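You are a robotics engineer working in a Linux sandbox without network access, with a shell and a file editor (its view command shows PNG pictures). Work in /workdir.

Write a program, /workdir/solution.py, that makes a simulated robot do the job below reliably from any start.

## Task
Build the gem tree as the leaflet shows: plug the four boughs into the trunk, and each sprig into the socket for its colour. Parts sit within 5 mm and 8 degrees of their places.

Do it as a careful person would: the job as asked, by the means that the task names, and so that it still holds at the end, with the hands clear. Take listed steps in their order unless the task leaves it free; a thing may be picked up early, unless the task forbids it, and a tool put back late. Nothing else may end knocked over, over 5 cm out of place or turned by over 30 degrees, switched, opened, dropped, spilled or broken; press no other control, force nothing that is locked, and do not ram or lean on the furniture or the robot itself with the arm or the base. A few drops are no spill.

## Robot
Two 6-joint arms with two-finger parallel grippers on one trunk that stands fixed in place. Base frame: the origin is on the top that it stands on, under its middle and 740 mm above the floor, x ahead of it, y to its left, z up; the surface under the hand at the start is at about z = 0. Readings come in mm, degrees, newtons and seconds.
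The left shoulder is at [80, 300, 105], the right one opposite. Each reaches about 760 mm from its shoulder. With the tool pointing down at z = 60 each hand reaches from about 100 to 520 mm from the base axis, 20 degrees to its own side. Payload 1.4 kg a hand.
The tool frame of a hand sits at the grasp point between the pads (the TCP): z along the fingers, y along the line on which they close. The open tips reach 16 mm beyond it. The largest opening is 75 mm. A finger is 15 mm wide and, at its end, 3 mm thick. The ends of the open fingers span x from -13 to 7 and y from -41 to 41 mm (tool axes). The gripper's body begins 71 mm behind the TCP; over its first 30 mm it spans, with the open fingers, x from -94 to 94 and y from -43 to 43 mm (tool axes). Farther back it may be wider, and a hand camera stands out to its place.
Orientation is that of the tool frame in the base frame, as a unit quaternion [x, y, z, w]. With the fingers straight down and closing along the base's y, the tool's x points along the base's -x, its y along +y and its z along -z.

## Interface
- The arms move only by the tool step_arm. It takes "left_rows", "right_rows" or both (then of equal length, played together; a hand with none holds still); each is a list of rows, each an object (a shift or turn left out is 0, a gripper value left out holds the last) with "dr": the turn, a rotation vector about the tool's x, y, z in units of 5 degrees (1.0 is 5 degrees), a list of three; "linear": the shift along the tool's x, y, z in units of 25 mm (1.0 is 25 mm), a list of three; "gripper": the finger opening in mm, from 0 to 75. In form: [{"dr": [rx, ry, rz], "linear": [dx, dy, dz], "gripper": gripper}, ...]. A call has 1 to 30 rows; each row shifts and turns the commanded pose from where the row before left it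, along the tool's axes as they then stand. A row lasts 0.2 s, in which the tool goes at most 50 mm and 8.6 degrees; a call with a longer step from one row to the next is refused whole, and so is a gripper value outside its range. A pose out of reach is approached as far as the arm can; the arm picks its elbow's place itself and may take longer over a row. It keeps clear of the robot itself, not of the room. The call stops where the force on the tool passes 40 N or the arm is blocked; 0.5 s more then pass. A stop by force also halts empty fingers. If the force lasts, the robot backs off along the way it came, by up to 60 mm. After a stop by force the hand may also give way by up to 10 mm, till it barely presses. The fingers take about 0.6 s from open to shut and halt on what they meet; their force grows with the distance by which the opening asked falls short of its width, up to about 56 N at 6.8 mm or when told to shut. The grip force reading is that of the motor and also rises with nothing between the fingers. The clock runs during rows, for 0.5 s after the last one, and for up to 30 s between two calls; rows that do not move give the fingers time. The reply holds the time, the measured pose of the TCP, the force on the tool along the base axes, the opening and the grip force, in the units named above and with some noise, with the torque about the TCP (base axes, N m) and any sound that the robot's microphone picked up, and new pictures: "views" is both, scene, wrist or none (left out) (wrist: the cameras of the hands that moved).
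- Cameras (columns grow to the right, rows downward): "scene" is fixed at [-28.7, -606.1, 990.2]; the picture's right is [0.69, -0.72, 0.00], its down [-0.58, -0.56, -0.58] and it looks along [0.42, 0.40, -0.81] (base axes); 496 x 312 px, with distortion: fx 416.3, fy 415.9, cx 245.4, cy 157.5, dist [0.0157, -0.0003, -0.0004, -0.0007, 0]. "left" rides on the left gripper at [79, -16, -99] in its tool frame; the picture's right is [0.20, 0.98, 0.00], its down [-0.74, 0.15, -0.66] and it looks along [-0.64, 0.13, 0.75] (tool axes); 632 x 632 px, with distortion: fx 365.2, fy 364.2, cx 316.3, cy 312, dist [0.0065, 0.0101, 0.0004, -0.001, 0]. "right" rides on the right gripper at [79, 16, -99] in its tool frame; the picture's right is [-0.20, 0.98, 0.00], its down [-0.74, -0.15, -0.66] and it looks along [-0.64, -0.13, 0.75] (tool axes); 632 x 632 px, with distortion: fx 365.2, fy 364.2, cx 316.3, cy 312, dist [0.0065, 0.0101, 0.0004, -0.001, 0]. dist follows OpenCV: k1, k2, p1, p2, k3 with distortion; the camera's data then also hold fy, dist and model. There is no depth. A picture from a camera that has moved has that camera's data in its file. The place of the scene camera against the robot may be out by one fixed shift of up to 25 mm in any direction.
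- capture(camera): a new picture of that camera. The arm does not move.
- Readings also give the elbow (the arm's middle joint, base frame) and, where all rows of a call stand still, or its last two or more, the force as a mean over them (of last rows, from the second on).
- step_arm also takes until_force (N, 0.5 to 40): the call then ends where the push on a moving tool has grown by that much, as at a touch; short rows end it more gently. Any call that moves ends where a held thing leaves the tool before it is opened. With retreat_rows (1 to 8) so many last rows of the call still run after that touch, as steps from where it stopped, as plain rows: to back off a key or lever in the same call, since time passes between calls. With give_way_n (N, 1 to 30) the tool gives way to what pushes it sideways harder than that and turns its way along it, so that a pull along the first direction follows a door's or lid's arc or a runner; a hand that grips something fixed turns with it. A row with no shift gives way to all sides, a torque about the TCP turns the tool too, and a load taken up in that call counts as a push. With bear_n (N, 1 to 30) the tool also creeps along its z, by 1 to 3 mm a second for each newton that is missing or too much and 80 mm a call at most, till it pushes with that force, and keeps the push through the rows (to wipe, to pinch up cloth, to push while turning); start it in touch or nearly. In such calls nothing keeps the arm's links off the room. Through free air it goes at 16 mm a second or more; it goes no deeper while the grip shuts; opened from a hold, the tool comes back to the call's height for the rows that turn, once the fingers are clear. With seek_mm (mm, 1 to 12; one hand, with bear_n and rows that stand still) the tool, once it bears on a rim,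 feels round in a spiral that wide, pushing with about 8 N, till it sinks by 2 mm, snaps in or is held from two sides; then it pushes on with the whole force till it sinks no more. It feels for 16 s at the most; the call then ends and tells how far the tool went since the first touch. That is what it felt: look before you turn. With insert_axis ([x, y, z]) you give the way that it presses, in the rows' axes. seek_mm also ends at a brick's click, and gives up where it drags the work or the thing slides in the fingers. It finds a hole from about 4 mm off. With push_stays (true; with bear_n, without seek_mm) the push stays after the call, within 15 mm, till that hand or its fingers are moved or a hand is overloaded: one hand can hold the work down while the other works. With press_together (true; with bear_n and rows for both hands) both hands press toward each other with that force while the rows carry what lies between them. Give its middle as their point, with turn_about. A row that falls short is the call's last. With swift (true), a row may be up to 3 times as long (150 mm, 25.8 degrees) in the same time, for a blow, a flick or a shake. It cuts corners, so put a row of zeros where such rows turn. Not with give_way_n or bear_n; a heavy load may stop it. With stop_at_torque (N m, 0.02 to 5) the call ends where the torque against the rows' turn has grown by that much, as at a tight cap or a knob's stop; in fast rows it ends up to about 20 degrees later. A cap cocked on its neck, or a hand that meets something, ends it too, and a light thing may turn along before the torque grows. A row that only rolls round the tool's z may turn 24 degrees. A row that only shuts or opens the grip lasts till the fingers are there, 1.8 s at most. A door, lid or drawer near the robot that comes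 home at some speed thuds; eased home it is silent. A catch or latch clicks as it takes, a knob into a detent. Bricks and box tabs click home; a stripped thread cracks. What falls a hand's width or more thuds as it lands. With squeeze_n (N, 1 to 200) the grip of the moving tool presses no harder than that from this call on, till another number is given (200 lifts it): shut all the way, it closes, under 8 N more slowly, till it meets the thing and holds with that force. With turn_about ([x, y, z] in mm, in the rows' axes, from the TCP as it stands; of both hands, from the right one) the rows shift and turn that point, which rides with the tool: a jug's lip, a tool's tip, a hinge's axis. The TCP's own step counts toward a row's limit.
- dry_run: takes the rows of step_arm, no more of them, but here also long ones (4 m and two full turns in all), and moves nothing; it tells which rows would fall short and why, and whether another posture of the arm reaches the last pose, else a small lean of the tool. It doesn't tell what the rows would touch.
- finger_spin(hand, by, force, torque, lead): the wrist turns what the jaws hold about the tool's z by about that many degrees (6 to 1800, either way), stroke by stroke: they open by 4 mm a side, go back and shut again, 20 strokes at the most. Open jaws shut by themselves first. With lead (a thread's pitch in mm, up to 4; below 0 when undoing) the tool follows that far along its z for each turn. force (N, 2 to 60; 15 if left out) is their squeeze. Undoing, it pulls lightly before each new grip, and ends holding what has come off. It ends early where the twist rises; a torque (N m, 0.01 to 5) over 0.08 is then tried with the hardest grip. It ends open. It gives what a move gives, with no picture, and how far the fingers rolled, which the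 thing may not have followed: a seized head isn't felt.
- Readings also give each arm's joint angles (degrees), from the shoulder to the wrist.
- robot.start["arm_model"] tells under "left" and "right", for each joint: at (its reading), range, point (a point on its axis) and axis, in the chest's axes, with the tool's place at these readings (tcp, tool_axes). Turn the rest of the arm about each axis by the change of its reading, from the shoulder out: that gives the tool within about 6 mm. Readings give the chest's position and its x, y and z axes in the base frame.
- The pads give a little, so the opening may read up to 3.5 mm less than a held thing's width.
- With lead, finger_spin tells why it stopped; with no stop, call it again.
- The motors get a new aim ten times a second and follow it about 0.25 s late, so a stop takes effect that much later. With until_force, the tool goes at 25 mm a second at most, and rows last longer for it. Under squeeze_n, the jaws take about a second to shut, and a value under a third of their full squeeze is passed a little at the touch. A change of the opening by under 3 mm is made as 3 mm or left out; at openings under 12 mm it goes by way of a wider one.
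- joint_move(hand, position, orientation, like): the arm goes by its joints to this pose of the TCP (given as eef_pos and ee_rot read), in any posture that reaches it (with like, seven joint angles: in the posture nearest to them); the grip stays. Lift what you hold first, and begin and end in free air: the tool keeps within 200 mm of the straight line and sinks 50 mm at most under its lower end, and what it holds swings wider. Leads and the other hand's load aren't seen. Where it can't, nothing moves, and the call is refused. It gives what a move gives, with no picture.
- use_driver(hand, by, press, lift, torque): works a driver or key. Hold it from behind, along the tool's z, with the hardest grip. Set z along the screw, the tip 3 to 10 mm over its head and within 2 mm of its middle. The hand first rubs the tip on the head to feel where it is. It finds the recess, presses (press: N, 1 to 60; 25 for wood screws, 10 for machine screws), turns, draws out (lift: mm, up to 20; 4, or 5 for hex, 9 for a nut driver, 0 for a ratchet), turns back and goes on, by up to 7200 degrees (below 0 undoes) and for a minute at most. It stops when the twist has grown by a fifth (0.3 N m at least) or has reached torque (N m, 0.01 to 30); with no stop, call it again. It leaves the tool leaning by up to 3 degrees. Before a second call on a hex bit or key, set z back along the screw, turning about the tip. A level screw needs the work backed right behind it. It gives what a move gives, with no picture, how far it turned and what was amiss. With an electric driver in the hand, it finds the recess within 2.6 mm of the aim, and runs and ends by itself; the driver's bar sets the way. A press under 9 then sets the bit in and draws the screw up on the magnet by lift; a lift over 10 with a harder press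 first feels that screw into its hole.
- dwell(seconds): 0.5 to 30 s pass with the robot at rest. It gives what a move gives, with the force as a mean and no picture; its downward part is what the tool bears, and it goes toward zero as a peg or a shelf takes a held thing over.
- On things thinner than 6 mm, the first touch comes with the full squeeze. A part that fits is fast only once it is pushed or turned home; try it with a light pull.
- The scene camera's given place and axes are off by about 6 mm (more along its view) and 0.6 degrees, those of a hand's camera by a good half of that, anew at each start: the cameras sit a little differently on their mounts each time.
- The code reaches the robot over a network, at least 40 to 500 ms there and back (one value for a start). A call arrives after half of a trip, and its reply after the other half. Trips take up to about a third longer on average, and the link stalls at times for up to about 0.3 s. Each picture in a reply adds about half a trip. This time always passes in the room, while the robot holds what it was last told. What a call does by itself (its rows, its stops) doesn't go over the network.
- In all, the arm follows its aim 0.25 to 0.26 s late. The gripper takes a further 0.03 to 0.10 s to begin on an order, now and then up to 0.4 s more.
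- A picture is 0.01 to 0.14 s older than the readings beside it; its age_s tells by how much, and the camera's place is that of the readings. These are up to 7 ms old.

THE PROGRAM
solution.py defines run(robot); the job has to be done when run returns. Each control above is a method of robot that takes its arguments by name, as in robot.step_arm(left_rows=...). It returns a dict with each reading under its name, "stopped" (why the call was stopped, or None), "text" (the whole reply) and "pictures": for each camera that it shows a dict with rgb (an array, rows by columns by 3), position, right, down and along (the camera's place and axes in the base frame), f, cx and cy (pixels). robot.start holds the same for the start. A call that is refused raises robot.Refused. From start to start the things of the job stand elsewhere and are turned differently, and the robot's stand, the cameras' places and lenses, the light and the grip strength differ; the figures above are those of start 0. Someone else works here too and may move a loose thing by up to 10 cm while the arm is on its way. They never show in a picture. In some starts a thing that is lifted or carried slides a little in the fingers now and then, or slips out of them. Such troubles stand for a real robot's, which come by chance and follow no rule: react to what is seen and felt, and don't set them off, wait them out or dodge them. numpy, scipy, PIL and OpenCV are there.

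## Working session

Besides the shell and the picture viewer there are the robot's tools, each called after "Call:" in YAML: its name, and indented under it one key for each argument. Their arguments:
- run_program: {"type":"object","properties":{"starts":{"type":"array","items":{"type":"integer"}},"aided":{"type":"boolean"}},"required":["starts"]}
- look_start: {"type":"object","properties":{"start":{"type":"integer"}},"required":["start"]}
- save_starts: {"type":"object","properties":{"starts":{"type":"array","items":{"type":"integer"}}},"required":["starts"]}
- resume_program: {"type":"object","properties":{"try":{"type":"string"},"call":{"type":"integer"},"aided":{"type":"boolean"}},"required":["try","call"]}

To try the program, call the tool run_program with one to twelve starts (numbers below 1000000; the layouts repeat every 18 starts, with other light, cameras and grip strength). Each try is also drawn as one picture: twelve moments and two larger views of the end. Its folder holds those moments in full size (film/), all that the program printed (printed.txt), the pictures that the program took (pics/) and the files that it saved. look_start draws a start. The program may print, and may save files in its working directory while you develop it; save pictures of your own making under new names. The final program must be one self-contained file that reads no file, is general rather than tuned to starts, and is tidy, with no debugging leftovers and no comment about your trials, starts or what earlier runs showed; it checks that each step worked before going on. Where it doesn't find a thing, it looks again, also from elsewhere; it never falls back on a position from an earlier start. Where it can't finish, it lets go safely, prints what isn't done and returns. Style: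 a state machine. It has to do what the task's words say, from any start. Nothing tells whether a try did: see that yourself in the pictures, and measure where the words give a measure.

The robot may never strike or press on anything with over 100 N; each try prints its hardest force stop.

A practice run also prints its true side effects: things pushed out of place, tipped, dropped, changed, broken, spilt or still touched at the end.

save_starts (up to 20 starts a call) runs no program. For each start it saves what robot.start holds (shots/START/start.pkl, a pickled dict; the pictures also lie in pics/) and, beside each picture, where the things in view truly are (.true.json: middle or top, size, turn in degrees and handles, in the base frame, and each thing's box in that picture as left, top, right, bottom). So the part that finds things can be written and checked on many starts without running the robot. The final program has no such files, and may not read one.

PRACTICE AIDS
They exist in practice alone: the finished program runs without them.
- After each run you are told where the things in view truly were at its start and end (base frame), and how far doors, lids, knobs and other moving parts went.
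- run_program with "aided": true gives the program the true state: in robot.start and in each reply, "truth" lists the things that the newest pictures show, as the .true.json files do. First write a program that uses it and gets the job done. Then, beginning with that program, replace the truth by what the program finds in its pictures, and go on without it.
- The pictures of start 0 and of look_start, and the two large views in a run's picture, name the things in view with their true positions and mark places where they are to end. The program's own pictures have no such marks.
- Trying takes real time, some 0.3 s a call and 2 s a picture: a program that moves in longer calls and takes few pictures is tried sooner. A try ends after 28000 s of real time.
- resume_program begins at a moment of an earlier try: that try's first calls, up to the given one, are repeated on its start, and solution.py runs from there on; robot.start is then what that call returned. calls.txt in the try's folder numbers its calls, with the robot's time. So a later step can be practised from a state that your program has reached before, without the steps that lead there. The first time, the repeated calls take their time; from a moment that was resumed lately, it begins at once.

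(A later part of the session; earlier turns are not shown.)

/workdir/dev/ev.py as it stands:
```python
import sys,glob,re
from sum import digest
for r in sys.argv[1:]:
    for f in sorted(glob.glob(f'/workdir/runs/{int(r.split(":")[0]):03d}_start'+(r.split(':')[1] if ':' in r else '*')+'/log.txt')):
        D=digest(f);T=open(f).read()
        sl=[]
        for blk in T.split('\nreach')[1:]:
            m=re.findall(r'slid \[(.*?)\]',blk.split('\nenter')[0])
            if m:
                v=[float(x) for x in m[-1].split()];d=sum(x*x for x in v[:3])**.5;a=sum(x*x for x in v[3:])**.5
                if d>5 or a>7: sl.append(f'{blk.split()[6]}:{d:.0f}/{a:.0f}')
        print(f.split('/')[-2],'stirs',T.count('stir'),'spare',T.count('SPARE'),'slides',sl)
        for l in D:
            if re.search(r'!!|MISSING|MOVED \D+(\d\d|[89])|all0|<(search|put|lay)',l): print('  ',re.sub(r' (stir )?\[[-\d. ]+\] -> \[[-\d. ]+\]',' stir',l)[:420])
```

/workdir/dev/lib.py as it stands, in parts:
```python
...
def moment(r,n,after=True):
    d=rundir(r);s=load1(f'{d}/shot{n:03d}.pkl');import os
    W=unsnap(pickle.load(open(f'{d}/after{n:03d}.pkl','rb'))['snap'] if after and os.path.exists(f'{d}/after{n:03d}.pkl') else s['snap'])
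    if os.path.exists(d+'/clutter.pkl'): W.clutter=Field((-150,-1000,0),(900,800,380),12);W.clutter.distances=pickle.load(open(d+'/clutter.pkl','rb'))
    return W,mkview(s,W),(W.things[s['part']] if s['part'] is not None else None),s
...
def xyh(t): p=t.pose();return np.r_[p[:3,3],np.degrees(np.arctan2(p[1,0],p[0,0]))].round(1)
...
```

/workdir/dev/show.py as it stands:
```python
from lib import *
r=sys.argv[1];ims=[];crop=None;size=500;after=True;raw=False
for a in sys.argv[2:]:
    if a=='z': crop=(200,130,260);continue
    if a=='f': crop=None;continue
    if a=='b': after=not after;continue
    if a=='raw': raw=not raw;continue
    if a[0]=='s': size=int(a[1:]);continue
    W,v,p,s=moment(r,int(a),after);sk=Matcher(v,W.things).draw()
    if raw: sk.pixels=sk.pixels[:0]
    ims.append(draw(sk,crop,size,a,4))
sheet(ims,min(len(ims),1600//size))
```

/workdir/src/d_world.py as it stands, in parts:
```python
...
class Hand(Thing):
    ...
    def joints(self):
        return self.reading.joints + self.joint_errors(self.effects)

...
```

Call:
run_program:
  starts: [2,11,95,100,90,91,97,106]

```text
start 2: the program ran to its end; ended at 1450 s after 613 calls; force stops 0; side effects: none; picture: runs/022_start2/film.png
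truly, at the start (base frame, mm): copper trunk on its stone middle [389.0, -39.0, 100.0], turned -117.0 degrees; long copper bough middle [337.0, -249.0, 36.0], turned -94.0 degrees; long copper bough middle [501.0, -260.0, 36.0], turned -94.0 degrees; short copper bough middle [419.0, -257.0, 37.0], turned 86.0 degrees; short copper bough middle [582.0, -268.0, 37.0], turned 86.0 degrees; yellow citrine sprig middle [348.0, 206.0, 36.0], turned -96.0 degrees; purple amethyst sprig middle [227.0, 218.0, 36.0], turned -96.0 degrees; green aventurine sprig middle [409.0, 200.0, 36.0], turned -96.0 degrees; green aventurine sprig middle [281.0, 152.0, 36.0], turned -96.0 degrees; purple amethyst sprig middle [475.0, 253.0, 36.0], turned -96.0 degrees; green aventurine sprig middle [293.0, 272.0, 36.0], turned -96.0 degrees; green aventurine sprig middle [342.0, 146.0, 36.0], turned -96.0 degrees; red garnet sprig middle [469.0, 194.0, 36.0], turned -96.0 degrees; orange carnelian sprig middle [220.0, 159.0, 36.0], turned -96.0 degrees; orange carnelian sprig middle [415.0, 259.0, 36.0], turned -96.0 degrees; red garnet sprig middle [287.0, 212.0, 36.0], turned -96.0 degrees
truly, at the end (base frame, mm): copper trunk on its stone middle [390.0, -39.0, 100.0], turned -117.0 degrees; long copper bough middle [422.0, 30.0, 110.0], turned 63.0 degrees; long copper bough middle [356.0, -101.0, 110.0], turned -117.0 degrees; short copper bough middle [447.0, -64.0, 153.0], turned -27.0 degrees; short copper bough middle [331.0, -6.0, 153.0], turned 153.0 degrees; yellow citrine sprig middle [389.0, -35.0, 215.0], turned -126.0 degrees; purple amethyst sprig middle [333.0, -146.0, 146.0], turned -76.0 degrees; green aventurine sprig middle [396.0, 50.0, 157.0], turned -96.0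 degrees; green aventurine sprig middle [382.0, -120.0, 157.0], turned -116.0 degrees; purple amethyst sprig middle [445.0, 76.0, 146.0], turned -107.0 degrees; green aventurine sprig middle [453.0, 21.0, 157.0], turned -59.0 degrees; green aventurine sprig middle [325.0, -91.0, 157.0], turned -137.0 degrees; red garnet sprig middle [293.0, 13.0, 191.0], turned -86.0 degrees; orange carnelian sprig middle [431.0, -91.0, 202.0], turned -122.0 degrees; orange carnelian sprig middle [347.0, 21.0, 202.0], turned -166.0 degrees; red garnet sprig middle [485.0, -84.0, 191.0], turned -101.0 degrees
push_home: the green sprig didn't go home
The gem tree is built.

start 11: the program ran to its end; ended at 2466 s after 967 calls; force stops 0; side effects: none; picture: runs/022_start11/film.png
truly, at the start (base frame, mm): copper trunk on its stone middle [339.0, -415.0, 100.0], turned -91.0 degrees; long copper bough middle [165.0, -721.0, 36.0], turned -65.0 degrees; short copper bough middle [240.0, -688.0, 37.0], turned 115.0 degrees; short copper bough middle [388.0, -618.0, 37.0], turned 115.0 degrees; yellow citrine sprig middle [228.0, -125.0, 36.0], turned -71.0 degrees; purple amethyst sprig middle [113.0, -165.0, 36.0], turned -71.0 degrees; green aventurine sprig middle [286.0, -105.0, 36.0], turned -71.0 degrees; green aventurine sprig middle [190.0, -201.0, 36.0], turned -71.0 degrees; purple amethyst sprig middle [324.0, -28.0, 36.0], turned -71.0 degrees; green aventurine sprig middle [151.0, -88.0, 36.0], turned -71.0 degrees; green aventurine sprig middle [248.0, -181.0, 36.0], turned -71.0 degrees; red garnet sprig middle [344.0, -85.0, 36.0], turned -71.0 degrees; orange carnelian sprig middle [132.0, -221.0, 36.0], turned -71.0 degrees; orange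 carnelian sprig middle [266.0, -48.0, 36.0], turned -71.0 degrees; red garnet sprig middle [171.0, -145.0, 36.0], turned -71.0 degrees; orange carnelian sprig middle [209.0, -68.0, 36.0], turned -71.0 degrees
truly, at the end (base frame, mm): copper trunk on its stone middle [261.0, -425.0, 100.0], turned -88.0 degrees; long copper bough middle [257.0, -350.0, 110.0], turned 92.0 degrees; long copper bough middle [262.0, -496.0, 110.0], turned -88.0 degrees; short copper bough middle [195.0, -425.0, 153.0], turned -178.0 degrees; short copper bough middle [324.0, -420.0, 153.0], turned 2.0 degrees; purple amethyst sprig middle [264.0, -547.0, 146.0], turned 51.0 degrees; green aventurine sprig middle [225.0, -345.0, 157.0], turned -166.0 degrees; green aventurine sprig middle [294.0, -500.0, 157.0], turned -76.0 degrees; purple amethyst sprig middle [255.0, -298.0, 146.0], turned -105.0 degrees; green aventurine sprig middle [289.0, -343.0, 157.0], turned -149.0 degrees; green aventurine sprig middle [231.0, -503.0, 157.0], turned -79.0 degrees; orange carnelian sprig middle [133.0, -222.0, 36.0], turned -67.0 degrees; orange carnelian sprig middle [266.0, -48.0, 36.0], turned -71.0 degrees; black idle roller middle [333.0, 330.0, 70.0], turned -90.0 degrees; rock tumbler base middle [311.0, 325.0, 51.0], turned -90.0 degrees; thumb nut middle [229.0, 155.0, 10.0], turned -90.0 degrees
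grasp: the trunk isn't where it was
grasp: the trunk isn't where it was
grasp: the trunk isn't where it was
grasp: the trunk isn't where it was
grasp: the trunk isn't where it was
grasp: the trunk isn't where it was
grasp: the trunk isn't where it was
grasp: the trunk isn't where it was
grasp: the trunk isn't where it was
grasp: the trunk isn't where it was
grasp: the trunk isn't where it was
grasp: the trunk isn't where it was
grasp: the trunk isn't where it was
grasp: the trunk isn't where it was
grasp: the trunk isn't where it was
grasp: the trunk isn't where it was
grasp: the trunk isn't where it was
grasp: the trunk isn't where it was
grasp: the trunk isn't where it was
grasp: the trunk isn't where it was
Not done: orange sprig, orange sprig, orange sprig, orange sprig, red sprig, red sprig, yellow sprig

start 95: the program ran to its end; ended at 1063 s after 551 calls; force stops 0; side effects: none; picture: runs/022_start95/film.png
truly, at the start (base frame, mm): copper trunk on its stone middle [352.0, -345.0, 100.0], turned -77.0 degrees; long copper bough middle [331.0, -576.0, 36.0], turned -85.0 degrees; long copper bough middle [494.0, -561.0, 36.0], turned -85.0 degrees; short copper bough middle [413.0, -571.0, 37.0], turned 95.0 degrees; short copper bough middle [576.0, -556.0, 37.0], turned 95.0 degrees; yellow citrine sprig middle [235.0, -64.0, 36.0], turned -68.0 degrees; purple amethyst sprig middle [122.0, -110.0, 36.0], turned -68.0 degrees; green aventurine sprig middle [291.0, -41.0, 36.0], turned -68.0 degrees; green aventurine sprig middle [201.0, -143.0, 36.0], turned -68.0 degrees; purple amethyst sprig middle [325.0, 38.0, 36.0], turned -68.0 degrees; green aventurine sprig middle [156.0, -32.0, 36.0], turned -68.0 degrees;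 green aventurine sprig middle [258.0, -120.0, 36.0], turned -68.0 degrees; red garnet sprig middle [348.0, -18.0, 36.0], turned -68.0 degrees; orange carnelian sprig middle [145.0, -166.0, 36.0], turned -68.0 degrees; orange carnelian sprig middle [269.0, 14.0, 36.0], turned -68.0 degrees; red garnet sprig middle [178.0, -87.0, 36.0], turned -68.0 degrees
truly, at the end (base frame, mm): copper trunk on its stone middle [352.0, -345.0, 100.0], turned -77.0 degrees; long copper bough middle [333.0, -271.0, 110.0], turned 103.0 degrees; long copper bough middle [366.0, -414.0, 110.0], turned -77.0 degrees; short copper bough middle [412.0, -328.0, 153.0], turned 13.0 degrees; short copper bough middle [286.0, -357.0, 153.0], turned -167.0 degrees; yellow citrine sprig middle [349.0, -343.0, 215.0], turned -126.0 degrees; purple amethyst sprig middle [321.0, -221.0, 146.0], turned -28.0 degrees; green aventurine sprig middle [363.0, -259.0, 157.0], turned -146.0 degrees; green aventurine sprig middle [336.0, -427.0, 157.0], turned -147.0 degrees; purple amethyst sprig middle [377.0, -464.0, 146.0], turned 146.0 degrees; green aventurine sprig middle [300.0, -273.0, 157.0], turned -107.0 degrees; green aventurine sprig middle [398.0, -412.0, 157.0], turned -66.0 degrees; red garnet sprig middle [454.0, -318.0, 191.0], turned -96.0 degrees; orange carnelian sprig middle [404.0, -299.0, 202.0], turned -76.0 degrees; orange carnelian sprig middle [418.0, -359.0, 202.0], turned -128.0 degrees; red garnet sprig middle [244.0, -367.0, 191.0], turned -107.0 degrees
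push_home: the orange sprig didn't go home
The gem tree is built.

start 100: the program ran to its end; ended at 1326 s after 650 calls; force stops 0; side effects: none; picture: runs/022_start100/film.png
truly, at the start (base frame, mm): copper trunk on its stone middle [260.0, -390.0, 100.0], turned -70.0 degrees; long copper bough middle [44.0, -687.0, 36.0], turned -81.0 degrees; long copper bough middle [206.0, -661.0, 36.0], turned -81.0 degrees; short copper bough middle [125.0, -676.0, 37.0], turned 99.0 degrees; short copper bough middle [287.0, -650.0, 37.0], turned 99.0 degrees; yellow citrine sprig middle [212.0, -106.0, 36.0], turned -94.0 degrees; purple amethyst sprig middle [90.0, -97.0, 36.0], turned -94.0 degrees; green aventurine sprig middle [272.0, -111.0, 36.0], turned -94.0 degrees; green aventurine sprig middle [146.0, -162.0, 36.0], turned -94.0 degrees; purple amethyst sprig middle [338.0, -55.0, 36.0], turned -94.0 degrees; green aventurine sprig middle [155.0, -42.0, 36.0], turned -94.0 degrees; green aventurine sprig middle [207.0, -166.0, 36.0], turned -94.0 degrees; red garnet sprig middle [333.0, -115.0, 36.0], turned -94.0 degrees; orange carnelian sprig middle [86.0, -157.0, 36.0], turned -94.0 degrees; orange carnelian sprig middle [277.0, -51.0, 36.0], turned -94.0 degrees; red garnet sprig middle [151.0, -102.0, 36.0], turned -94.0 degrees
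truly, at the end (base frame, mm): copper trunk on its stone middle [260.0, -390.0, 100.0], turned -70.0 degrees; long copper bough middle [232.0, -320.0, 110.0], turned 110.0 degrees; long copper bough middle [283.0, -457.0, 110.0], turned -70.0 degrees; short copper bough middle [197.0, -411.0, 153.0], turned -160.0 degrees; short copper bough middle [318.0, -366.0, 153.0], turned 20.0 degrees; yellow citrine sprig middle [257.0, -388.0, 215.0], turned -171.0 degrees; purple amethyst sprig middle [301.0, -505.0, 146.0], turned 59.0 degrees; green aventurine sprig middle [200.0, -325.0, 157.0], turned -150.0 degrees; green aventurine sprig middle [255.0, -474.0, 157.0], turned -101.0 degrees; purple amethyst sprig middle [214.0, -271.0, 146.0], turned -159.0 degrees; green aventurine sprig middle [260.0, -303.0, 157.0], turned -130.0 degrees; green aventurine sprig middle [315.0, -451.0, 157.0], turned -81.0 degrees; red garnet sprig middle [156.0, -426.0, 191.0], turned -163.0 degrees; orange carnelian sprig middle [209.0, -439.0, 202.0], turned 180.0 degrees; orange carnelian sprig middle [306.0, -337.0, 202.0], turned -150.0 degrees; red garnet sprig middle [358.0, -351.0, 191.0], turned -99.0 degrees
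reach: the board of boughs isn't where it was
reach: the board of boughs isn't where it was
push_home: the green sprig didn't go home
enter: the green sprig stands on the rim
The gem tree is built.

start 90: the program ran to its end; ended at 1326 s after 662 calls; force stops 0; side effects: none; picture: runs/022_start90/film.png
truly, at the start (base frame, mm): copper trunk on its stone middle [401.0, -200.0, 100.0], turned -106.0 degrees; long copper bough middle [362.0, -435.0, 36.0], turned -97.0 degrees; long copper bough middle [525.0, -455.0, 36.0], turned -97.0 degrees; short copper bough middle [443.0, -447.0, 37.0], turned 83.0 degrees; short copper bough middle [606.0, -467.0, 37.0], turned 83.0 degrees; yellow citrine sprig middle [246.0, 62.0, 36.0], turned -102.0 degrees; purple amethyst sprig middle [126.0, 87.0, 36.0], turned -102.0 degrees; green aventurine sprig middle [305.0, 50.0, 36.0], turned -102.0 degrees; green aventurine sprig middle [174.0, 16.0, 36.0], turned -102.0 degrees; purple amethyst sprig middle [377.0, 96.0, 36.0], turned -102.0 degrees; green aventurine sprig middle [198.0, 134.0, 36.0], turned -102.0 degrees; green aventurine sprig middle [233.0, 4.0, 36.0], turned -102.0 degrees; red garnet sprig middle [365.0, 37.0, 36.0], turned -102.0 degrees; orange carnelian sprig middle [114.0, 29.0, 36.0], turned -102.0 degrees; orange carnelian sprig middle [318.0, 109.0, 36.0], turned -102.0 degrees; red garnet sprig middle [186.0, 75.0, 36.0], turned -102.0 degrees
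truly, at the end (base frame, mm): copper trunk on its stone middle [401.0, -200.0, 100.0], turned -106.0 degrees; long copper bough middle [420.0, -126.0, 110.0], turned 74.0 degrees; long copper bough middle [381.0, -267.0, 110.0], turned -106.0 degrees; short copper bough middle [462.0, -214.0, 153.0], turned -16.0 degrees; short copper bough middle [338.0, -179.0, 153.0], turned 164.0 degrees; yellow citrine sprig middle [400.0, -197.0, 215.0], turned -159.0 degrees; purple amethyst sprig middle [367.0, -317.0, 146.0], turned 104.0 degrees; green aventurine sprig middle [390.0, -112.0, 157.0], turned -132.0 degrees; green aventurine sprig middle [452.0, -129.0, 157.0], turned -85.0 degrees; purple amethyst sprig middle [434.0, -77.0, 146.0], turned -125.0 degrees; green aventurine sprig middle [348.0, -264.0, 157.0], turned 153.0 degrees; green aventurine sprig middle [410.0, -281.0, 157.0], turned 150.0 degrees; red garnet sprig middle [504.0, -226.0, 191.0], turned -165.0 degrees; orange carnelian sprig middle [348.0, -150.0, 202.0], turned 138.0 degrees; orange carnelian sprig middle [469.0, -183.0, 202.0], turned -115.0 degrees; red garnet sprig middle [296.0, -168.0, 191.0], turned -69.0 degrees
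enter: the green sprig stands on the rim
push_home: the purple sprig didn't go home
push_home: the orange sprig didn't go home
enter: the red sprig stands on the rim
The gem tree is built.

start 91: the program ran to its end; ended at 1172 s after 591 calls; force stops 0; side effects: none; picture: runs/022_start91/film.png
truly, at the start (base frame, mm): copper trunk on its stone middle [358.0, -223.0, 100.0], turned -127.0 degrees; long copper bough middle [247.0, -451.0, 36.0], turned -108.0 degrees; long copper bough middle [402.0, -503.0, 36.0], turned -108.0 degrees; short copper bough middle [324.0, -479.0, 37.0], turned 72.0 degrees; short copper bough middle [479.0, -530.0, 37.0], turned 72.0 degrees; yellow citrine sprig middle [263.0, 38.0, 36.0], turned -63.0 degrees; purple amethyst sprig middle [155.0, -18.0, 36.0], turned -63.0 degrees; green aventurine sprig middle [318.0, 65.0, 36.0], turned -63.0 degrees; green aventurine sprig middle [236.0, -43.0, 36.0], turned -63.0 degrees; purple amethyst sprig middle [345.0, 147.0, 36.0], turned -63.0 degrees; green aventurine sprig middle [182.0, 64.0, 36.0], turned -63.0 degrees; green aventurine sprig middle [290.0, -16.0, 36.0], turned -63.0 degrees; red garnet sprig middle [372.0, 93.0, 36.0], turned -63.0 degrees; orange carnelian sprig middle [182.0, -71.0, 36.0], turned -63.0 degrees; orange carnelian sprig middle [290.0, 119.0, 36.0], turned -63.0 degrees; red garnet sprig middle [209.0, 10.0, 36.0], turned -63.0 degrees
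truly, at the end (base frame, mm): copper trunk on its stone middle [358.0, -223.0, 100.0], turned -127.0 degrees; long copper bough middle [402.0, -161.0, 110.0], turned 53.0 degrees; long copper bough middle [314.0, -278.0, 110.0], turned -127.0 degrees; short copper bough middle [409.0, -259.0, 153.0], turned -37.0 degrees; short copper bough middle [307.0, -180.0, 153.0], turned 143.0 degrees; yellow citrine sprig middle [358.0, -219.0, 215.0], turned -107.0 degrees; purple amethyst sprig middle [434.0, -120.0, 146.0], turned -77.0 degrees; green aventurine sprig middle [285.0, -263.0, 157.0], turned -137.0 degrees; green aventurine sprig middle [380.0, -137.0, 157.0], turned -43.0 degrees; purple amethyst sprig middle [283.0, -319.0, 146.0], turned -132.0 degrees; green aventurine sprig middle [431.0, -176.0, 157.0], turned -87.0 degrees; green aventurine sprig middle [336.0, -302.0, 157.0], turned -58.0 degrees; red garnet sprig middle [272.0, -154.0, 191.0], turned -68.0 degrees; orange carnelian sprig middle [427.0, -233.0, 202.0], turned -97.0 degrees; orange carnelian sprig middle [289.0, -206.0, 202.0], turned -88.0 degrees; red garnet sprig middle [443.0, -285.0, 191.0], turned -157.0 degrees
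bring: the right arm stopped: stopped in row 8 (right hand): the held thing left the tool; the commanded pose is now the measured one
enter: the purple sprig stands on the rim
enter: the red sprig stands on the rim
The gem tree is built.

start 97: the program ran to its end; ended at 1307 s after 587 calls; force stops 0; side effects: none; picture: runs/022_start97/film.png
truly, at the start (base frame, mm): copper trunk on its stone middle [331.0, -38.0, 100.0], turned -108.0 degrees; long copper bough middle [260.0, -319.0, 36.0], turned -79.0 degrees; long copper bough middle [421.0, -287.0, 36.0], turned -79.0 degrees; short copper bough middle [341.0, -305.0, 37.0], turned 101.0 degrees; short copper bough middle [502.0, -273.0, 37.0], turned 101.0 degrees; yellow citrine sprig middle [361.0, 197.0, 36.0], turned -90.0 degrees; purple amethyst sprig middle [239.0, 198.0, 36.0], turned -90.0 degrees; green aventurine sprig middle [422.0, 196.0, 36.0], turned -90.0 degrees; green aventurine sprig middle [300.0, 137.0, 36.0], turned -90.0 degrees; purple amethyst sprig middle [484.0, 256.0, 36.0], turned -90.0 degrees; green aventurine sprig middle [301.0, 257.0, 36.0], turned -90.0 degrees; green aventurine sprig middle [361.0, 137.0, 36.0], turned -90.0 degrees; red garnet sprig middle [483.0, 196.0, 36.0], turned -90.0 degrees; orange carnelian sprig middle [423.0, 256.0, 36.0], turned -90.0 degrees; red garnet sprig middle [300.0, 197.0, 36.0], turned -90.0 degrees; orange carnelian sprig middle [362.0, 257.0, 36.0], turned -90.0 degrees
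truly, at the end (base frame, mm): copper trunk on its stone middle [331.0, -38.0, 100.0], turned -108.0 degrees; long copper bough middle [352.0, 35.0, 110.0], turned 72.0 degrees; long copper bough middle [307.0, -105.0, 110.0], turned -108.0 degrees; short copper bough middle [391.0, -55.0, 153.0], turned -18.0 degrees; short copper bough middle [268.0, -15.0, 153.0], turned 162.0 degrees; yellow citrine sprig middle [330.0, -35.0, 215.0], turned -108.0 degrees; purple amethyst sprig middle [292.0, -153.0, 146.0], turned -67.0 degrees; green aventurine sprig middle [275.0, -100.0, 157.0], turned -79.0 degrees; green aventurine sprig middle [324.0, 50.0, 157.0], turned -89.0 degrees; purple amethyst sprig middle [368.0, 84.0, 146.0], turned -156.0 degrees; green aventurine sprig middle [336.0, -120.0, 157.0], turned -108.0 degrees; green aventurine sprig middle [384.0, 31.0, 157.0], turned -46.0 degrees; red garnet sprig middle [227.0, -2.0, 191.0], turned -78.0 degrees; orange carnelian sprig middle [380.0, -83.0, 202.0], turned -108.0 degrees; orange carnelian sprig middle [260.0, -45.0, 202.0], turned -167.0 degrees; red garnet sprig middle [432.0, -68.0, 191.0], turned -90.0 degrees
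enter: the long bough stands on the rim
push_home: the green sprig didn't go home
push_home: the red sprig didn't go home
The gem tree is built.

start 106: the program ran to its end; ended at 1088 s after 564 calls; force stops 0; side effects: none; picture: runs/022_start106/film.png
truly, at the start (base frame, mm): copper trunk on its stone middle [318.0, -119.0, 100.0], turned -81.0 degrees; long copper bough middle [215.0, -394.0, 36.0], turned -79.0 degrees; long copper bough middle [376.0, -363.0, 36.0], turned -79.0 degrees; short copper bough middle [296.0, -381.0, 37.0], turned 101.0 degrees; short copper bough middle [457.0, -350.0, 37.0], turned 101.0 degrees; yellow citrine sprig middle [275.0, 157.0, 36.0], turned -112.0 degrees; purple amethyst sprig middle [162.0, 203.0, 36.0], turned -112.0 degrees; green aventurine sprig middle [331.0, 135.0, 36.0], turned -112.0 degrees; green aventurine sprig middle [196.0, 125.0, 36.0], turned -112.0 degrees; purple amethyst sprig middle [410.0, 167.0, 36.0], turned -112.0 degrees; green aventurine sprig middle [241.0, 236.0, 36.0], turned -112.0 degrees; green aventurine sprig middle [252.0, 102.0, 36.0], turned -112.0 degrees; red garnet sprig middle [388.0, 112.0, 36.0], turned -112.0 degrees; orange carnelian sprig middle [139.0, 148.0, 36.0], turned -112.0 degrees; orange carnelian sprig middle [354.0, 190.0, 36.0], turned -112.0 degrees; red garnet sprig middle [218.0, 180.0, 36.0], turned -112.0 degrees
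truly, at the end (base frame, mm): copper trunk on its stone middle [318.0, -119.0, 100.0], turned -81.0 degrees; long copper bough middle [305.0, -44.0, 110.0], turned 99.0 degrees; long copper bough middle [326.0, -189.0, 110.0], turned -81.0 degrees; short copper bough middle [379.0, -107.0, 153.0], turned 9.0 degrees; short copper bough middle [252.0, -126.0, 153.0], turned -171.0 degrees; yellow citrine sprig middle [315.0, -116.0, 215.0], turned -151.0 degrees; purple amethyst sprig middle [334.0, -240.0, 146.0], turned -172.0 degrees; green aventurine sprig middle [296.0, -199.0, 157.0], turned -152.0 degrees; green aventurine sprig middle [272.0, -43.0, 157.0], turned -111.0 degrees; purple amethyst sprig middle [297.0, 7.0, 146.0], turned 142.0 degrees; green aventurine sprig middle [336.0, -33.0, 157.0], turned -171.0 degrees; green aventurine sprig middle [359.0, -190.0, 157.0], turned -139.0 degrees; red garnet sprig middle [209.0, -133.0, 191.0], turned -128.0 degrees; orange carnelian sprig middle [382.0, -138.0, 202.0], turned -134.0 degrees; orange carnelian sprig middle [249.0, -95.0, 202.0], turned -151.0 degrees; red garnet sprig middle [422.0, -100.0, 191.0], turned 142.0 degrees
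The gem tree is built.
```

```bash
cd /workdir/dev; python3 ev.py 22 | cut -c1-330 | awk '!s[substr($0,1,14) substr($0,length($0)-30)]++' | head -60; grep -n -B7 -A3 "MISSING trunk" ../runs/022_start11/log.txt | grep -v 'slide miss' | cut -c1-150 | head -24
```

```text
022_start100 stirs 1 spare 0 slides ['bough:3/7']
   68 r long [ 53.8 -33.6  38.7] 18° open12.5 [12 MOVED long bough 10] h15r:0.29 h16l:0.21 a a a a e21r[-0.4 -0.1 -8. ] e22l[-0.4 0. -8.1] p23r[-0.3 -0.3 -19.5] p24l[-0.4 0.2 -19.7] REL[-0.6 -0.1 -19.7]
   321 r green  24° [55 MISSING board of boughs] !!the board of boughs isn't where it was!! <survey> <study_trunk>
   438 r green  24° [74 MISSING board of boughs] !!the board of boughs isn't where it was!! <survey> <study_trunk>
   683 r green  24° open40.6 h115r:0.71 a e117r[-1. -0.9 -8.4] p118r[-1. -1.1 -14.5] p119r[-1.1 -1.1 -14.4] !!the green sprig didn't go home!! h120r:1.72 h121l:0.73 a a e124r[1.1 2. 1.3] e125l[1.5 2. 1. ] !!the green sprig stands on the rim!! h126r:1.05 h127l:0.51 a a e130r[-0. -0.3 -7.8] e131l[-0.1 -0.4 -7.8] p132r[-0. -0.1 -15
022_start106 stirs 0 spare 0 slides []
   647 l orange  42° open40.2 h118l:0.98 [119 MISSING orange sprig] h119r:0.27 a [121 MISSING orange sprig] a a [123 MISSING orange sprig] a e124l[-0.5 0. -9.6] [125 MISSING orange sprig] e125r[-0.4 -0.2 -9.6] p126l[-0.4 0. -15.6] [127 MISSING orange sprig] p127r[-0.3 -0.1 -15.5] REL[-0. -0. -16.]
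022_start11 stirs 2 spare 0 slides []
   668 r orange  27° [106r all0.71] [107r all0.55] [107 MISSING trunk] !!the trunk isn't where it was!! <survey> <study_trunk>
   748 r orange  27° [118r all0.58] [118 MISSING trunk] !!the trunk isn't where it was!! <survey> <study_trunk>
   836 r orange  27° [129r all0.54] [129 MISSING trunk] !!the trunk isn't where it was!! <survey> <study_trunk>
   926 r orange  27° [140r all0.54] [140 MISSING trunk] !!the trunk isn't where it was!! <survey> <study_trunk>
   1023 r orange  27° [151r all0.48] [151 MISSING trunk] !!the trunk isn't where it was!! <survey> <study_trunk>
   1117 r orange  27° [162r all0.52] [162 MISSING trunk] !!the trunk isn't where it was!! <survey> <study_trunk>
   1214 r orange  27° [173r all0.52] [173 MISSING trunk] !!the trunk isn't where it was!! <survey> <study_trunk>
   1291 r orange  27° [184r all0.48] [184 MISSING trunk] !!the trunk isn't where it was!! <survey> <study_trunk>
   1396 r orange  27° [195r all0.50] [195 MISSING trunk] !!the trunk isn't where it was!! <survey> <study_trunk>
   1473 r orange  27° [206r all0.52] [206 MISSING trunk] !!the trunk isn't where it was!! <survey> <study_trunk> [215 MOVED trunk 7]
   1569 r orange  27° [216 MOVED trunk 8] [217r all0.45] [217 MISSING trunk] !!the trunk isn't where it was!! <survey> <study_trunk> [225 MOVED trunk 5] [226 MOVED trunk 5]
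   1647 r orange  27° [228r all0.53] [228 MISSING trunk] !!the trunk isn't where it was!! <survey> <study_trunk>
   1735 r orange  27° [239r all0.49] [239 MISSING trunk] !!the trunk isn't where it was!! <survey> <study_trunk>
   1832 r orange  27° [250r all0.51] [250 MISSING trunk] !!the trunk isn't where it was!! <survey> <study_trunk>
   1927 r orange  27° [261r all0.48] [261 MISSING trunk] !!the trunk isn't where it was!! <survey> <study_trunk>
   1996 r orange  27° [272r all0.45] [272 MISSING trunk] !!the trunk isn't where it was!! <survey> <study_trunk>
   2102 r orange  27° [283r all0.47] [283 MISSING trunk] !!the trunk isn't where it was!! <survey> <study_trunk>
   2178 r orange  27° [294r all0.49] [294 MISSING trunk] !!the trunk isn't where it was!! <survey> <study_trunk>
   2274 r orange  27° [304r all0.70] [305r all0.49] [305 MISSING trunk] !!the trunk isn't where it was!! <survey> <study_trunk>
   2352 r orange  27° [316r all0.51] [316 MISSING trunk] !!the trunk isn't where it was!! <survey> <study_trunk> <finish>
022_start2 stirs 6 spare 0 slides ['sprig:14/3']
   77 r long [ 51.7 -32.6  38.1] 36° open9.6 h15r:0.28 h16l:0.21 a a a a a [22l all0.66] [22 MISSING long bough] a e23r[-0.6 -0.1 -7. ] e24l[-0.3 -0. -7.2] p25r[-0.1 -0.3 -19.8] p26l[-0.2 -0.2 -19.8] REL[-0.2 -0.3 -19.8]
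   374 l green  36° open40.6 h70l:0.73 a a e73l[0.4 1.5 -4.8] stir p74l[0.4 1.6 -14.5] p75l[0.5 1.7 -14.6] !!the green sprig didn't go home!! h76l:1.58 [77 MISSING green sprig] h77r:0.32 a a a a e82l[0. 0. -7.4] e83r[0.1 -0.2 -7.5] p84l[0.2 -0.2 -15.3] p85r[0.1 0.1 -15.4] REL[0.2 -0.1 -15.9]
   576 r green  30° open40.6 [89 MISSING green sprig] [90 MOVED green sprig 14] h91r:1.17 h92l:0.26 a a e95r[-0. -0.5 -7.5] e96l[-0.1 -0.4 -7.6] p97r[-0.4 0.1 -15.6] p98l[-0.3 0. -15.5] REL[-0. 0.1 -16. ]
   793 l purple  30° [120 MOVED trunk 8] open40.6 [121 MOVED trunk 8] h123l:0.67 a e125l[0.3 0.5 -8.5] p126l[0.4 0.8 -14.8] REL[-0. 0.1 -16. ]
   1014 l orange  36° open41.0 [158 MISSING purple sprig] h160l:0.67 a e162l[1.2 -0.6 -5.4] p163l[0.8 -0.6 -15. ] REL[0. 0.1 -16. ]
022_start90 stirs 4 spare 0 slides ['sprig:20/2', 'sprig:14/11']
   379 r green  30° open40.6 h67r:0.71 a a e70r[0. -1.1 1.2] stir !!the green sprig stands on the rim!! h71r:1.16 h72l:0.26 a a e75r[0.2 0.3 -8.2] e76l[0.1 0.3 -8.2] p77r[0.4 0.2 -15.7] p78l[0.6 0.1 -15.9] REL[0.1 -0.1 -15.9]
   690 r purple  24° open40.5 [118 MOVED purple sprig 6] h120r:0.71 a e122r[1.3 -2. -6.1] p123r[1.6 -2.2 -13.7] p124r[1.7 -2.1 -13.7] !!the purple sprig didn't go home!! h125r:1.78 h126l:1.37 a a e129r[-0.2 -0.4 -6.3] e130l[-0.2 -0.5 -6.2] p131r[-0.5 -0.3 -15.6] p132l[-0.4 -0.2 -15.8] REL[0. 0. -16.]
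   900 r orange  30° open41.2 [156 MOVED orange sprig 18] h158r:1.09 h159l:0.23 a a e162r[-0.2 0.2 -8.4] e163l[-0.2 0.2 -8.4] p164r[-0.3 -0.1 -15.8] p165l[-0.2 0. -15.5] REL[-0.2 -0.1 -15.9]
   966 r orange  30° open41.2 h171r:0.72 a e173r[-0.3 -1.7 1.1] stir p174r[7.2 -3. -14.7] p175r[6.7 -4. -14.7] !!the orange sprig didn't go home!! h176r:1.77 h177l:0.26 a a e180r[-0.4 0.2 -7.8] e181l[-0.5 0.2 -7.9] p182r[-0.4 0. -15.8] p183l[-0.3 0. -15.8] REL[-0.3 0. -15.9]
   1063 r red  36° open41.1 h189r:0.70 a e191r[2.3 0.2 0.3] !!the red sprig stands on the rim!! h192r:1.16 h193l:0.34 a a a a e198r[0.3 -0.4 -10.4] e199l[0.3 -0.3 -10.4] p200r[0.3 -0.1 -16.1] p201l[0.5 -0.1 -16. ] REL[-0. 0.1 -16. ]
   1165 r red  36° open40.4 [206 MOVED red sprig 17] h207r:1.14 h208l:0.24 a a e211r[0.4 -0.1 -7.4] e212l[0.4 -0.1 -7.2] p213r[0.3 -0.2 -15.6] [214 MISSING orange sprig] p214l[0.1 -0.4 -15.7] REL[-0.2 -0.2 -15.9]
022_start91 stirs 0 spare 0 slides ['sprig:13/1']
   136 r long [ 53.8 -33.6  38.7] 18° open9.6 !!the right arm stopped: stopped in row 8 (right hand): the held thing l!! <search>
   456 r green  24° open40.6 [80 MOVED green sprig 12] [81 MOVED green sprig 4] h82r:1.06 h83l:0.25 a a e86r[-0.3 0.3 -8. ] e87l[-0.3 0.2 -7.9] p88r[0.1 0.2 -15.8] p89l[0.1 0.2 -15.7] REL[0. -0.1 -15.9]
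   574 r purple  30° open40.5 h104r:0.70 a e106r[-1.5 1.8 0.5] !!the purple sprig stands on the rim!! h107r:1.09 h108l:0.27 a a e111r[0.2 0.4 -7. ] e112l[0.2 0.5 -7. ] p113r[-0.1 0.4 -15.9] p114l[-0.1 0.4 -16. ] REL[-0.2 0. -15.9]
   714 r orange  24° open40.2 [128 MOVED orange sprig 5] h129r:1.13 h130l:0.24 a a e133r[-0. 0.3 -7.7] e134l[-0.1 0.2 -7.9] p135r[-0.1 -0.2 -15.8] [136 MISSING orange sprig] p136l[-0.2 -0.2 -15.8] REL[-0.2 -0.1 -15.9]
   877 r orange  30° open40.5 h160r:1.11 [161 MISSING orange sprig] h161l:0.31 a [163 MISSING orange sprig] a a [165 MISSING orange sprig] a e166r[0.2 -0.2 -6.6] [167 MISSING orange sprig] e167l[0.2 -0.3 -6.6] p168r[0.1 -0.1 -15.9] [169 MISSING orange sprig] p169l[0.2 0. -16. ] REL[0. -0.2 -16. ]
   934 l red  42° open41.1 h175l:0.64 a e177l[-2.9 0.8 1.3] !!the red sprig stands on the rim!! [178 MOVED red sprig 5] h178l:1.22 [179 MOVED red sprig 5] h179r:0.62 a a a a e184l[0.2 0.2 -7.2] e185r[0.3 0.2 -7.3] p186l[0. -0.4 -15.6] p187r[0.1 -0.4 -15.8] REL[-0.2 0.1 -15.9]
022_start95 stirs 1 spare 0 slides []
   123 r long [ 52.8 -30.6  38.7] 18° open9.8 h25r:0.17 h26l:0.14 a [28l all0.70] a e29r[0.2 0.7 -9.1] [30l all0.68] e30l[0.1 0.5 -9.3] p31r[-0.3 0.5 -19.6] [32l all0.68] p32l[-0.3 0.4 -19.7] REL[-0.3 -0.1 -19.7]
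   751 r orange  30° open40.5 h136r:0.68 a e138r[-0.8 1.1 -9.5] p139r[-0.9 1.3 -14.3] p140r[-0.8 1.4 -14.4] !!the orange sprig didn't go home!! h141r:1.64 h142l:0.31 a a e145r[-0.6 -0. -9.9] e146l[-0.5 -0. -9.9] p147r[-0.2 0.2 -15.6] p148l[-0.3 0.3 -15.6] REL[0. 0. -16.]
022_start97 stirs 5 spare 0 slides ['sprig:5/3']
   74 r long [ 51.9 -33.2  37.9] 42° open9.9 h14r:0.29 a e16r[2.9 -1.6 -0.3] !!the long bough stands on the rim!! h17r:0.29 h18l:0.16 a a e21r[0.2 -0.3 -10.6] e22l[0.2 -0.2 -10.5] p23r[0.3 -0.5 -20.1] p24l[0.4 -0.3 -20. ] REL[-0.2 0.1 -19.8]
   450 l green  36° open40.7 h74l:0.77 a e76l[-0.3 -1.7 -7.7] p77l[-0.3 -1.5 -14.7] p78l[-0.3 -1.5 -14.6] !!the green sprig didn't go home!! h79l:1.57 h80r:0.29 a a e83l[-0.1 -0.4 -8.1] e84r[0.1 -0.2 -8.1] p85l[-0.1 0.1 -16. ] p86r[0.1 0.4 -16.1] REL[0.2 -0.1 -15.9]
   1042 l red  36° open41.0 h175l:0.67 a e177l[1.9 0.4 -1.7] stir p178l[2.4 0.3 -14.4] p179l[2.6 0.1 -14.4] !!the red sprig didn't go home!! h180l:1.65 [181 MISSING red sprig] [181 MOVED red sprig 4] h181r:0.25 [182 MOVED red sprig 8] a [183 MISSING red sprig] [183 MOVED red sprig 7] a e184l[0.6 0.4 -7.9] [185 MISSING red sprig]
325-   pic 105r all 0.93/228 part 0.73/9 holder 0.91/102 tip [ -0.1   0.1 -16. ] rot [-0.1 -0.   0. ]
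326-choose t=668 real=623 right open 47.2
327-reach t=668 real=624 right open 47.2 orange sprig grip [-0.  0. 32.] tilt 27 
328-   pic 106r all 0.71/472 part 0.96/22 off [ -8.9  -6.1 -57.4  -0.4  -0.1   0.3]
329-grasp t=677 real=630 right open 53.2
332:   pic 107r all 0.55/398 MISSING trunk part 0.96/26 off [-1.6 -0.2 -1.8 -0.2  0.1  0.3]
333-  SETBACK the trunk isn't where it was
334-recover t=683 real=634 right open 53.2
335-resume t=688 real=635 right open 53.2
--
346-   pic 116l all 0.92/421 part 0.00/0 off [-113.9  -46.4 -123.    46.6  -20.9   66.9]
347-choose t=758 real=678 left open 75.0
348-reach t=748 real=683 right open 53.2 orange sprig grip [-0. -0. 32.] tilt 27 
349-   pic 117r all 0.78/455 part 0.94/21 off [-20.5  -9.8 -50.1  -0.3   0.9   0.3]
350-grasp t=774 real=687 right open 53.2
353:   pic 118r all 0.58/401 MISSING trunk part 0.96/26 off [-2.1 -0.4 -4.2 -0.1  0.6 -0.2]
354-  SETBACK the trunk isn't where it was
355-recover t=779 real=691 right open 53.2
356-resume t=783 real=693 right open 53.2
--
367-   pic 127l all 0.90/361 part 0.00/0 off [ -92.1  -28.3 -136.3   42.6  -19.6   65.1]
368-choose t=848 real=731 left open 75.0
369-reach t=836 real=736 right open 53.2 orange sprig grip [-0. -0. 32.] tilt 27 
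370-   pic 128r all 0.77/454 part 0.94/21 off [-23.1  -8.1 -52.3  -1.    0.1   0.5]
```

```bash
cd /workdir/dev; python3 show.py 22:11 s400 106 107; cp ../v/a.png /tmp/1.png; python3 show.py 22:100 s400 55 74; cp ../v/a.png /tmp/2.png; python3 show.py 22:106 s400 119; cp ../v/a.png /tmp/3.png; python3 show.py 22:2 s400 22 120;cp ../v/a.png /tmp/4.png;  python3 show.py 22:97 s400 181; python3 -c "
import cv2,numpy as np
r=cv2.imread
cv2.imwrite('../v/a.png',np.vstack([np.hstack([r('/tmp/1.png'),r('/tmp/2.png')]),np.hstack([r('/tmp/3.png'),r('/tmp/4.png'),r('../v/a.png')])]))"
```

```text
(no output)
```

View /workdir/v/a.png

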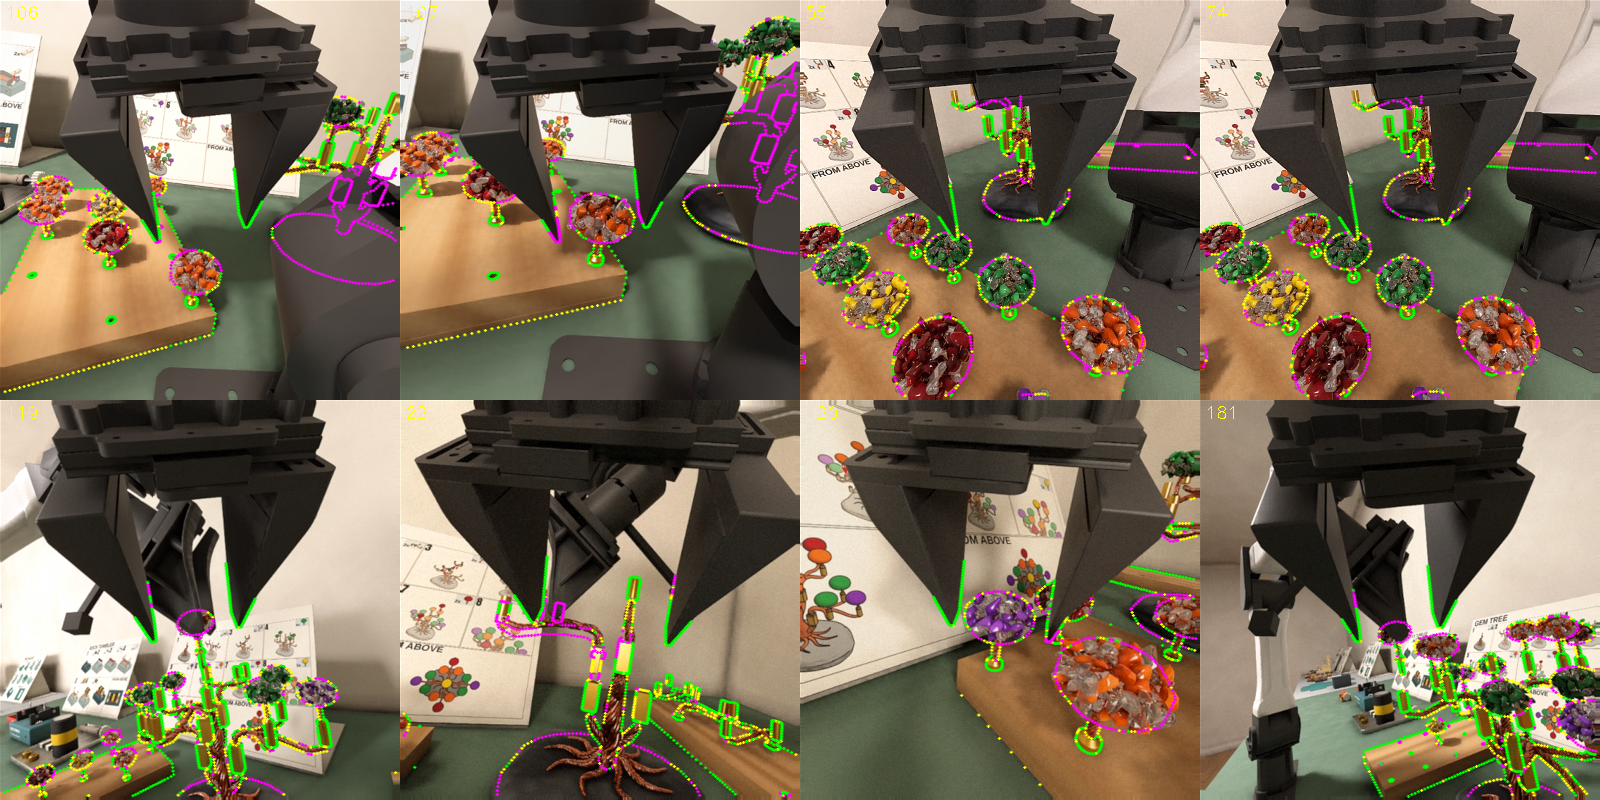

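```bash
cd /workdir/dev; sed -n '/^bring/,/^release/p' ../runs/022_start2/log.txt | head -34 | cut -c1-190; python3 - <<'EOF'
from lib import *
for n in range(13,27):
    W,v,p,s=moment('22:2',n);h=W.hands['right'];print(n,s['hand'][0],h.reading.joints.round(1),h.reading.ways.round(1),W.belief.state[h.drift],xyh(W.trunk))
EOF
grep -n -A12 "held thing" ../runs/022_start91/log.txt | cut -c1-150 | head -20
```

```text
bring t=107 real=103 right open 9.6
   pic 13r all 0.86/392 part 0.87/306 holder 0.75/19 tip [-35.3  18.5 125.8] rot [-5.6 -8.9 -0.3] slid [0.6 0.3 0.4 0.5 0.1 0.7] doubt 0.48
   pic 14l all 0.86/568 part 0.71/116 holder 0.90/213 tip [-34.2  18.7 124.9] rot [-5.5 -9.1 -0.3] slid [0.6 0.3 0.3 0.4 0.3 0.7] doubt 0.24
hover t=118 real=122 right open 9.6
   pic 15r all 0.81/654 part 0.84/296 holder 0.76/259 tip [ 1.1 -2.1 17.7] rot [0.4 0.9 0.1] slid [0.6 0.3 0.4 0.3 0.1 0.8] doubt 0.28
   pic 16l all 0.75/607 part 0.41/147 holder 0.86/212 tip [ 0.9 -2.2 17.7] rot [0.3 1.  0.2] slid [ 0.6  0.3  0.5  0.4 -0.1  0.8] doubt 0.21
align t=133 real=133 right open 9.6
     slide miss [0.4 1.5 1.7] F [0.4 0.4 0. ]
     slide miss [-0.5 -0.5  1.2] F [ 0.4  0.3 -0.1]
     slide miss [-1.4  0.8 -0.3] F [2.8 1.8 0.6]
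     slide miss [ 0.   0.1 -0.5] F [-0.8 -0.4 -1.3]
   pic 17r all 0.87/659 part 0.82/238 holder 0.92/345 tip [-2.8  2.6  5.3] rot [-0.4 -0.4 -0.6] slid [ 0.7  0.4  0.5  0.3 -0.   1. ] doubt 0.30
   pic 18l all 0.81/630 part 0.61/172 holder 0.89/211 tip [-2.4  0.   5.5] rot [-0.2 -0.4 -0. ] slid [ 0.6  0.4  0.6  0.4 -0.   1. ] doubt 0.46
     slide miss [ 2.2  1.4 -2.3] F [ 0.5  0.1 -1.4]
     slide miss [ 0.5  1.  -4.4] F [-1.  -0.7 -2.2]
     slide miss [ 0.4 -0.4 -2.7] F [ 1.4  0.9 -0.2]
     slide miss [0.1 0.2 0.1] F [ 1.1  0.5 -0.1]
   pic 19r all 0.86/657 part 0.78/246 holder 0.94/335 tip [-0.6  3.1  3.2] rot [-0.1 -0.1 -0.6] slid [ 0.5  0.4  0.6  0.4 -0.1  1. ] doubt 0.29
   pic 20l all 0.77/620 part 0.53/162 holder 0.79/205 tip [-0.3  3.3  3. ] rot [ 0.  -0.3 -0.6] slid [0.5 0.4 0.5 0.3 0.1 1. ] doubt 0.18
     slide miss [-0.9 -1.3 -1.1] F [ 3.1  1.4 -0.2]
     slide miss [-0.2 -1.   1.3] F [ 0.8  0.  -0.5]
     slide miss [ 1.4 -0.3  4.2] F [-0.4 -0.1 -0.4]
     slide miss [-0.1  0.2  0.4] F [-0.3  0.3 -0.7]
   pic 21r all 0.84/649 part 0.77/266 holder 0.89/311 tip [-0.3  1.2  3.2] rot [0.1 0.2 0.1] slid [ 0.4  0.3  0.4  0.4 -0.   0.9] doubt 0.28
   pic 22l all 0.66/621 MISSING long bough part 0.13/166 holder 0.81/206 tip [-0.3  1.2  3.2] rot [0.1 0.2 0.1] slid [0.4 0.3 0.4 0.4 0.  0.9] doubt 0.27
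enter t=169 real=170 right open 9.6
     slide miss [-0.5 -0.   1.2] F [3.6 2.1 1.1]
   pic 23r all 0.81/601 part 0.80/238 holder 0.82/305 tip [-0.6 -0.1 -7. ] rot [ 0.   0.6 -0. ] slid [ 0.3  0.2  0.5  0.3 -0.4  0.9] doubt 0.30
   pic 24l all 0.80/616 part 0.61/162 holder 0.83/204 tip [-0.3 -0.  -7.2] rot [ 0.2  0.3 -0. ] slid [ 0.3  0.2  0.4  0.4 -0.1  0.9] doubt 0.17
push_home t=177 real=179 right open 9.6
     slide miss [-0.6 -0.6  2.1] F [2.7 0.9 0. ]
     slide miss [-0.2 -0.4 -2.6] F [ 0.5 -0.7 -0.2]
   pic 25r all 0.79/521 part 0.76/198 holder 0.82/271 tip [ -0.1  -0.3 -19.8] rot [-0.2  0.4 -0. ] slid [ 0.4  0.2  0.6  0.4 -0.6  0.9] doubt 0.38
   pic 26l all 0.80/610 part 0.63/161 holder 0.84/196 tip [ -0.2  -0.2 -19.8] rot [-0.1  0.4 -0. ] slid [ 0.4  0.2  0.7  0.4 -0.6  0.9] doubt 0.23
13 r [ 33.6  32.6  27.4  85.8  66.  -41.3] [ 1.   1.  -1.   0.9 -1.  -1. ] [-0.24  0.11  0.05 -0.09  0.05 -0.01] [400.4 -36.7  -0.   62.5]
14 l [ 33.6  32.6  27.4  85.8  66.  -41.3] [ 1.   1.  -1.   0.9 -1.  -1. ] [-0.21  0.16  0.06 -0.17  0.02 -0.  ] [400.4 -36.5  -0.   62.6]
15 r [ 33.6  49.7  23.2  84.4  65.8 -41.5] [ 1.  1. -1. -1. -1. -1.] [-0.26  0.46 -0.1  -0.39 -0.23  0.22] [398.  -37.4  -0.   62.1]
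16 l [ 33.6  49.7  23.2  84.4  65.8 -41.5] [ 1.  1. -1. -1. -1. -1.] [-0.04  0.72 -0.57 -0.28 -0.1   0.2 ] [398.3 -36.2  -0.   62.3]
17 r [ 33.6  41.4  42.6  71.9  65.5 -40.8] [ 1.  -1.   1.  -1.  -0.4  1. ] [ 0.07 -0.09  0.05 -0.09  0.13 -0.01] [401.5 -35.2  -0.   63.2]
18 l [ 33.6  41.4  42.6  71.9  65.5 -40.8] [ 1.  -1.   1.  -1.  -0.4  1. ] [-0.06 -0.26  0.35 -0.19 -0.   -0.1 ] [398.9 -35.5  -0.   62.7]
19 r [ 33.7  42.5  41.2  72.4  65.5 -40.5] [ 0.4  0.6  1.  -0.9 -0.4  1. ] [ 0.11 -0.31  0.43 -0.3   0.06 -0.08] [401.4 -35.5  -0.   63.2]
20 l [ 33.7  42.5  41.2  72.4  65.5 -40.5] [ 0.4  0.6  1.  -0.9 -0.4  1. ] [ 0.11 -0.82  1.35 -0.78  0.16  0.15] [400.5 -36.   -0.   62.9]
21 r [ 33.4  44.1  38.3  74.3  65.2 -41.4] [-1. -1. -1. -1. -1. -1.] [ 0.16 -0.57  0.93 -0.45  0.12 -0.01] [400.8 -35.9  -0.   63. ]
22 l [ 33.4  44.1  38.3  74.3  65.2 -41.4] [-1. -1. -1. -1. -1. -1.] [ 0.16 -0.66  1.1  -0.53  0.14  0.04] [400.5 -35.8  -0.   62.9]
23 r [ 33.3  42.8  43.1  70.8  65.2 -41.4] [-0.8  0.3 -1.   1.  -1.  -1. ] [ 0.1  -0.48  0.76 -0.39  0.09  0.02] [400.6 -35.8  -0.   62.9]
24 l [ 33.3  42.8  43.1  70.8  65.2 -41.4] [-0.8  0.3 -1.   1.  -1.  -1. ] [ 0.09 -0.51  0.81 -0.42  0.09  0.03] [400.5 -35.8  -0.   62.9]
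25 r [ 33.4  40.8  49.8  65.8  65.1 -41.2] [-0.2 -1.   1.  -1.  -1.   0.2] [ 0.05 -0.36  0.57 -0.29  0.11  0.04] [400.5 -35.8  -0.   62.9]
26 l [ 33.4  40.8  49.8  65.8  65.1 -41.2] [-0.2 -1.   1.  -1.  -1.   0.2] [ 0.04 -0.38  0.6  -0.3   0.11  0.05] [400.4 -35.8  -0.   62.9]
59:  SETBACK the right arm stopped: stopped in row 8 (right hand): the held thing left the tool; the commanded pose is now the measured one
60-recover t=166 real=165 right open 0.0
61-resume t=169 real=166 right open 19.0
62-choose t=169 real=166 right open 19.0
63-search t=169 real=166 right open 19.0
64-   pic 27r all 0.92/195
65-   pic 28r all 0.78/341
66-   pic 29r all 0.91/297
67-choose t=189 real=180 right open 19.0
68-reach t=189 real=180 right open 19.0 long bough grip [55.1 31.5 38.7] tilt 18 
69-   pic 30r all 0.95/650 part 0.96/218 off [-36.2 -27.2 -35.   -0.   -0.1  -0.1]
70-grasp t=201 real=186 right open 25.0
71-     slide miss [-0.2 -0.5 -1.2] F [0.8 0.3 0. ]
```

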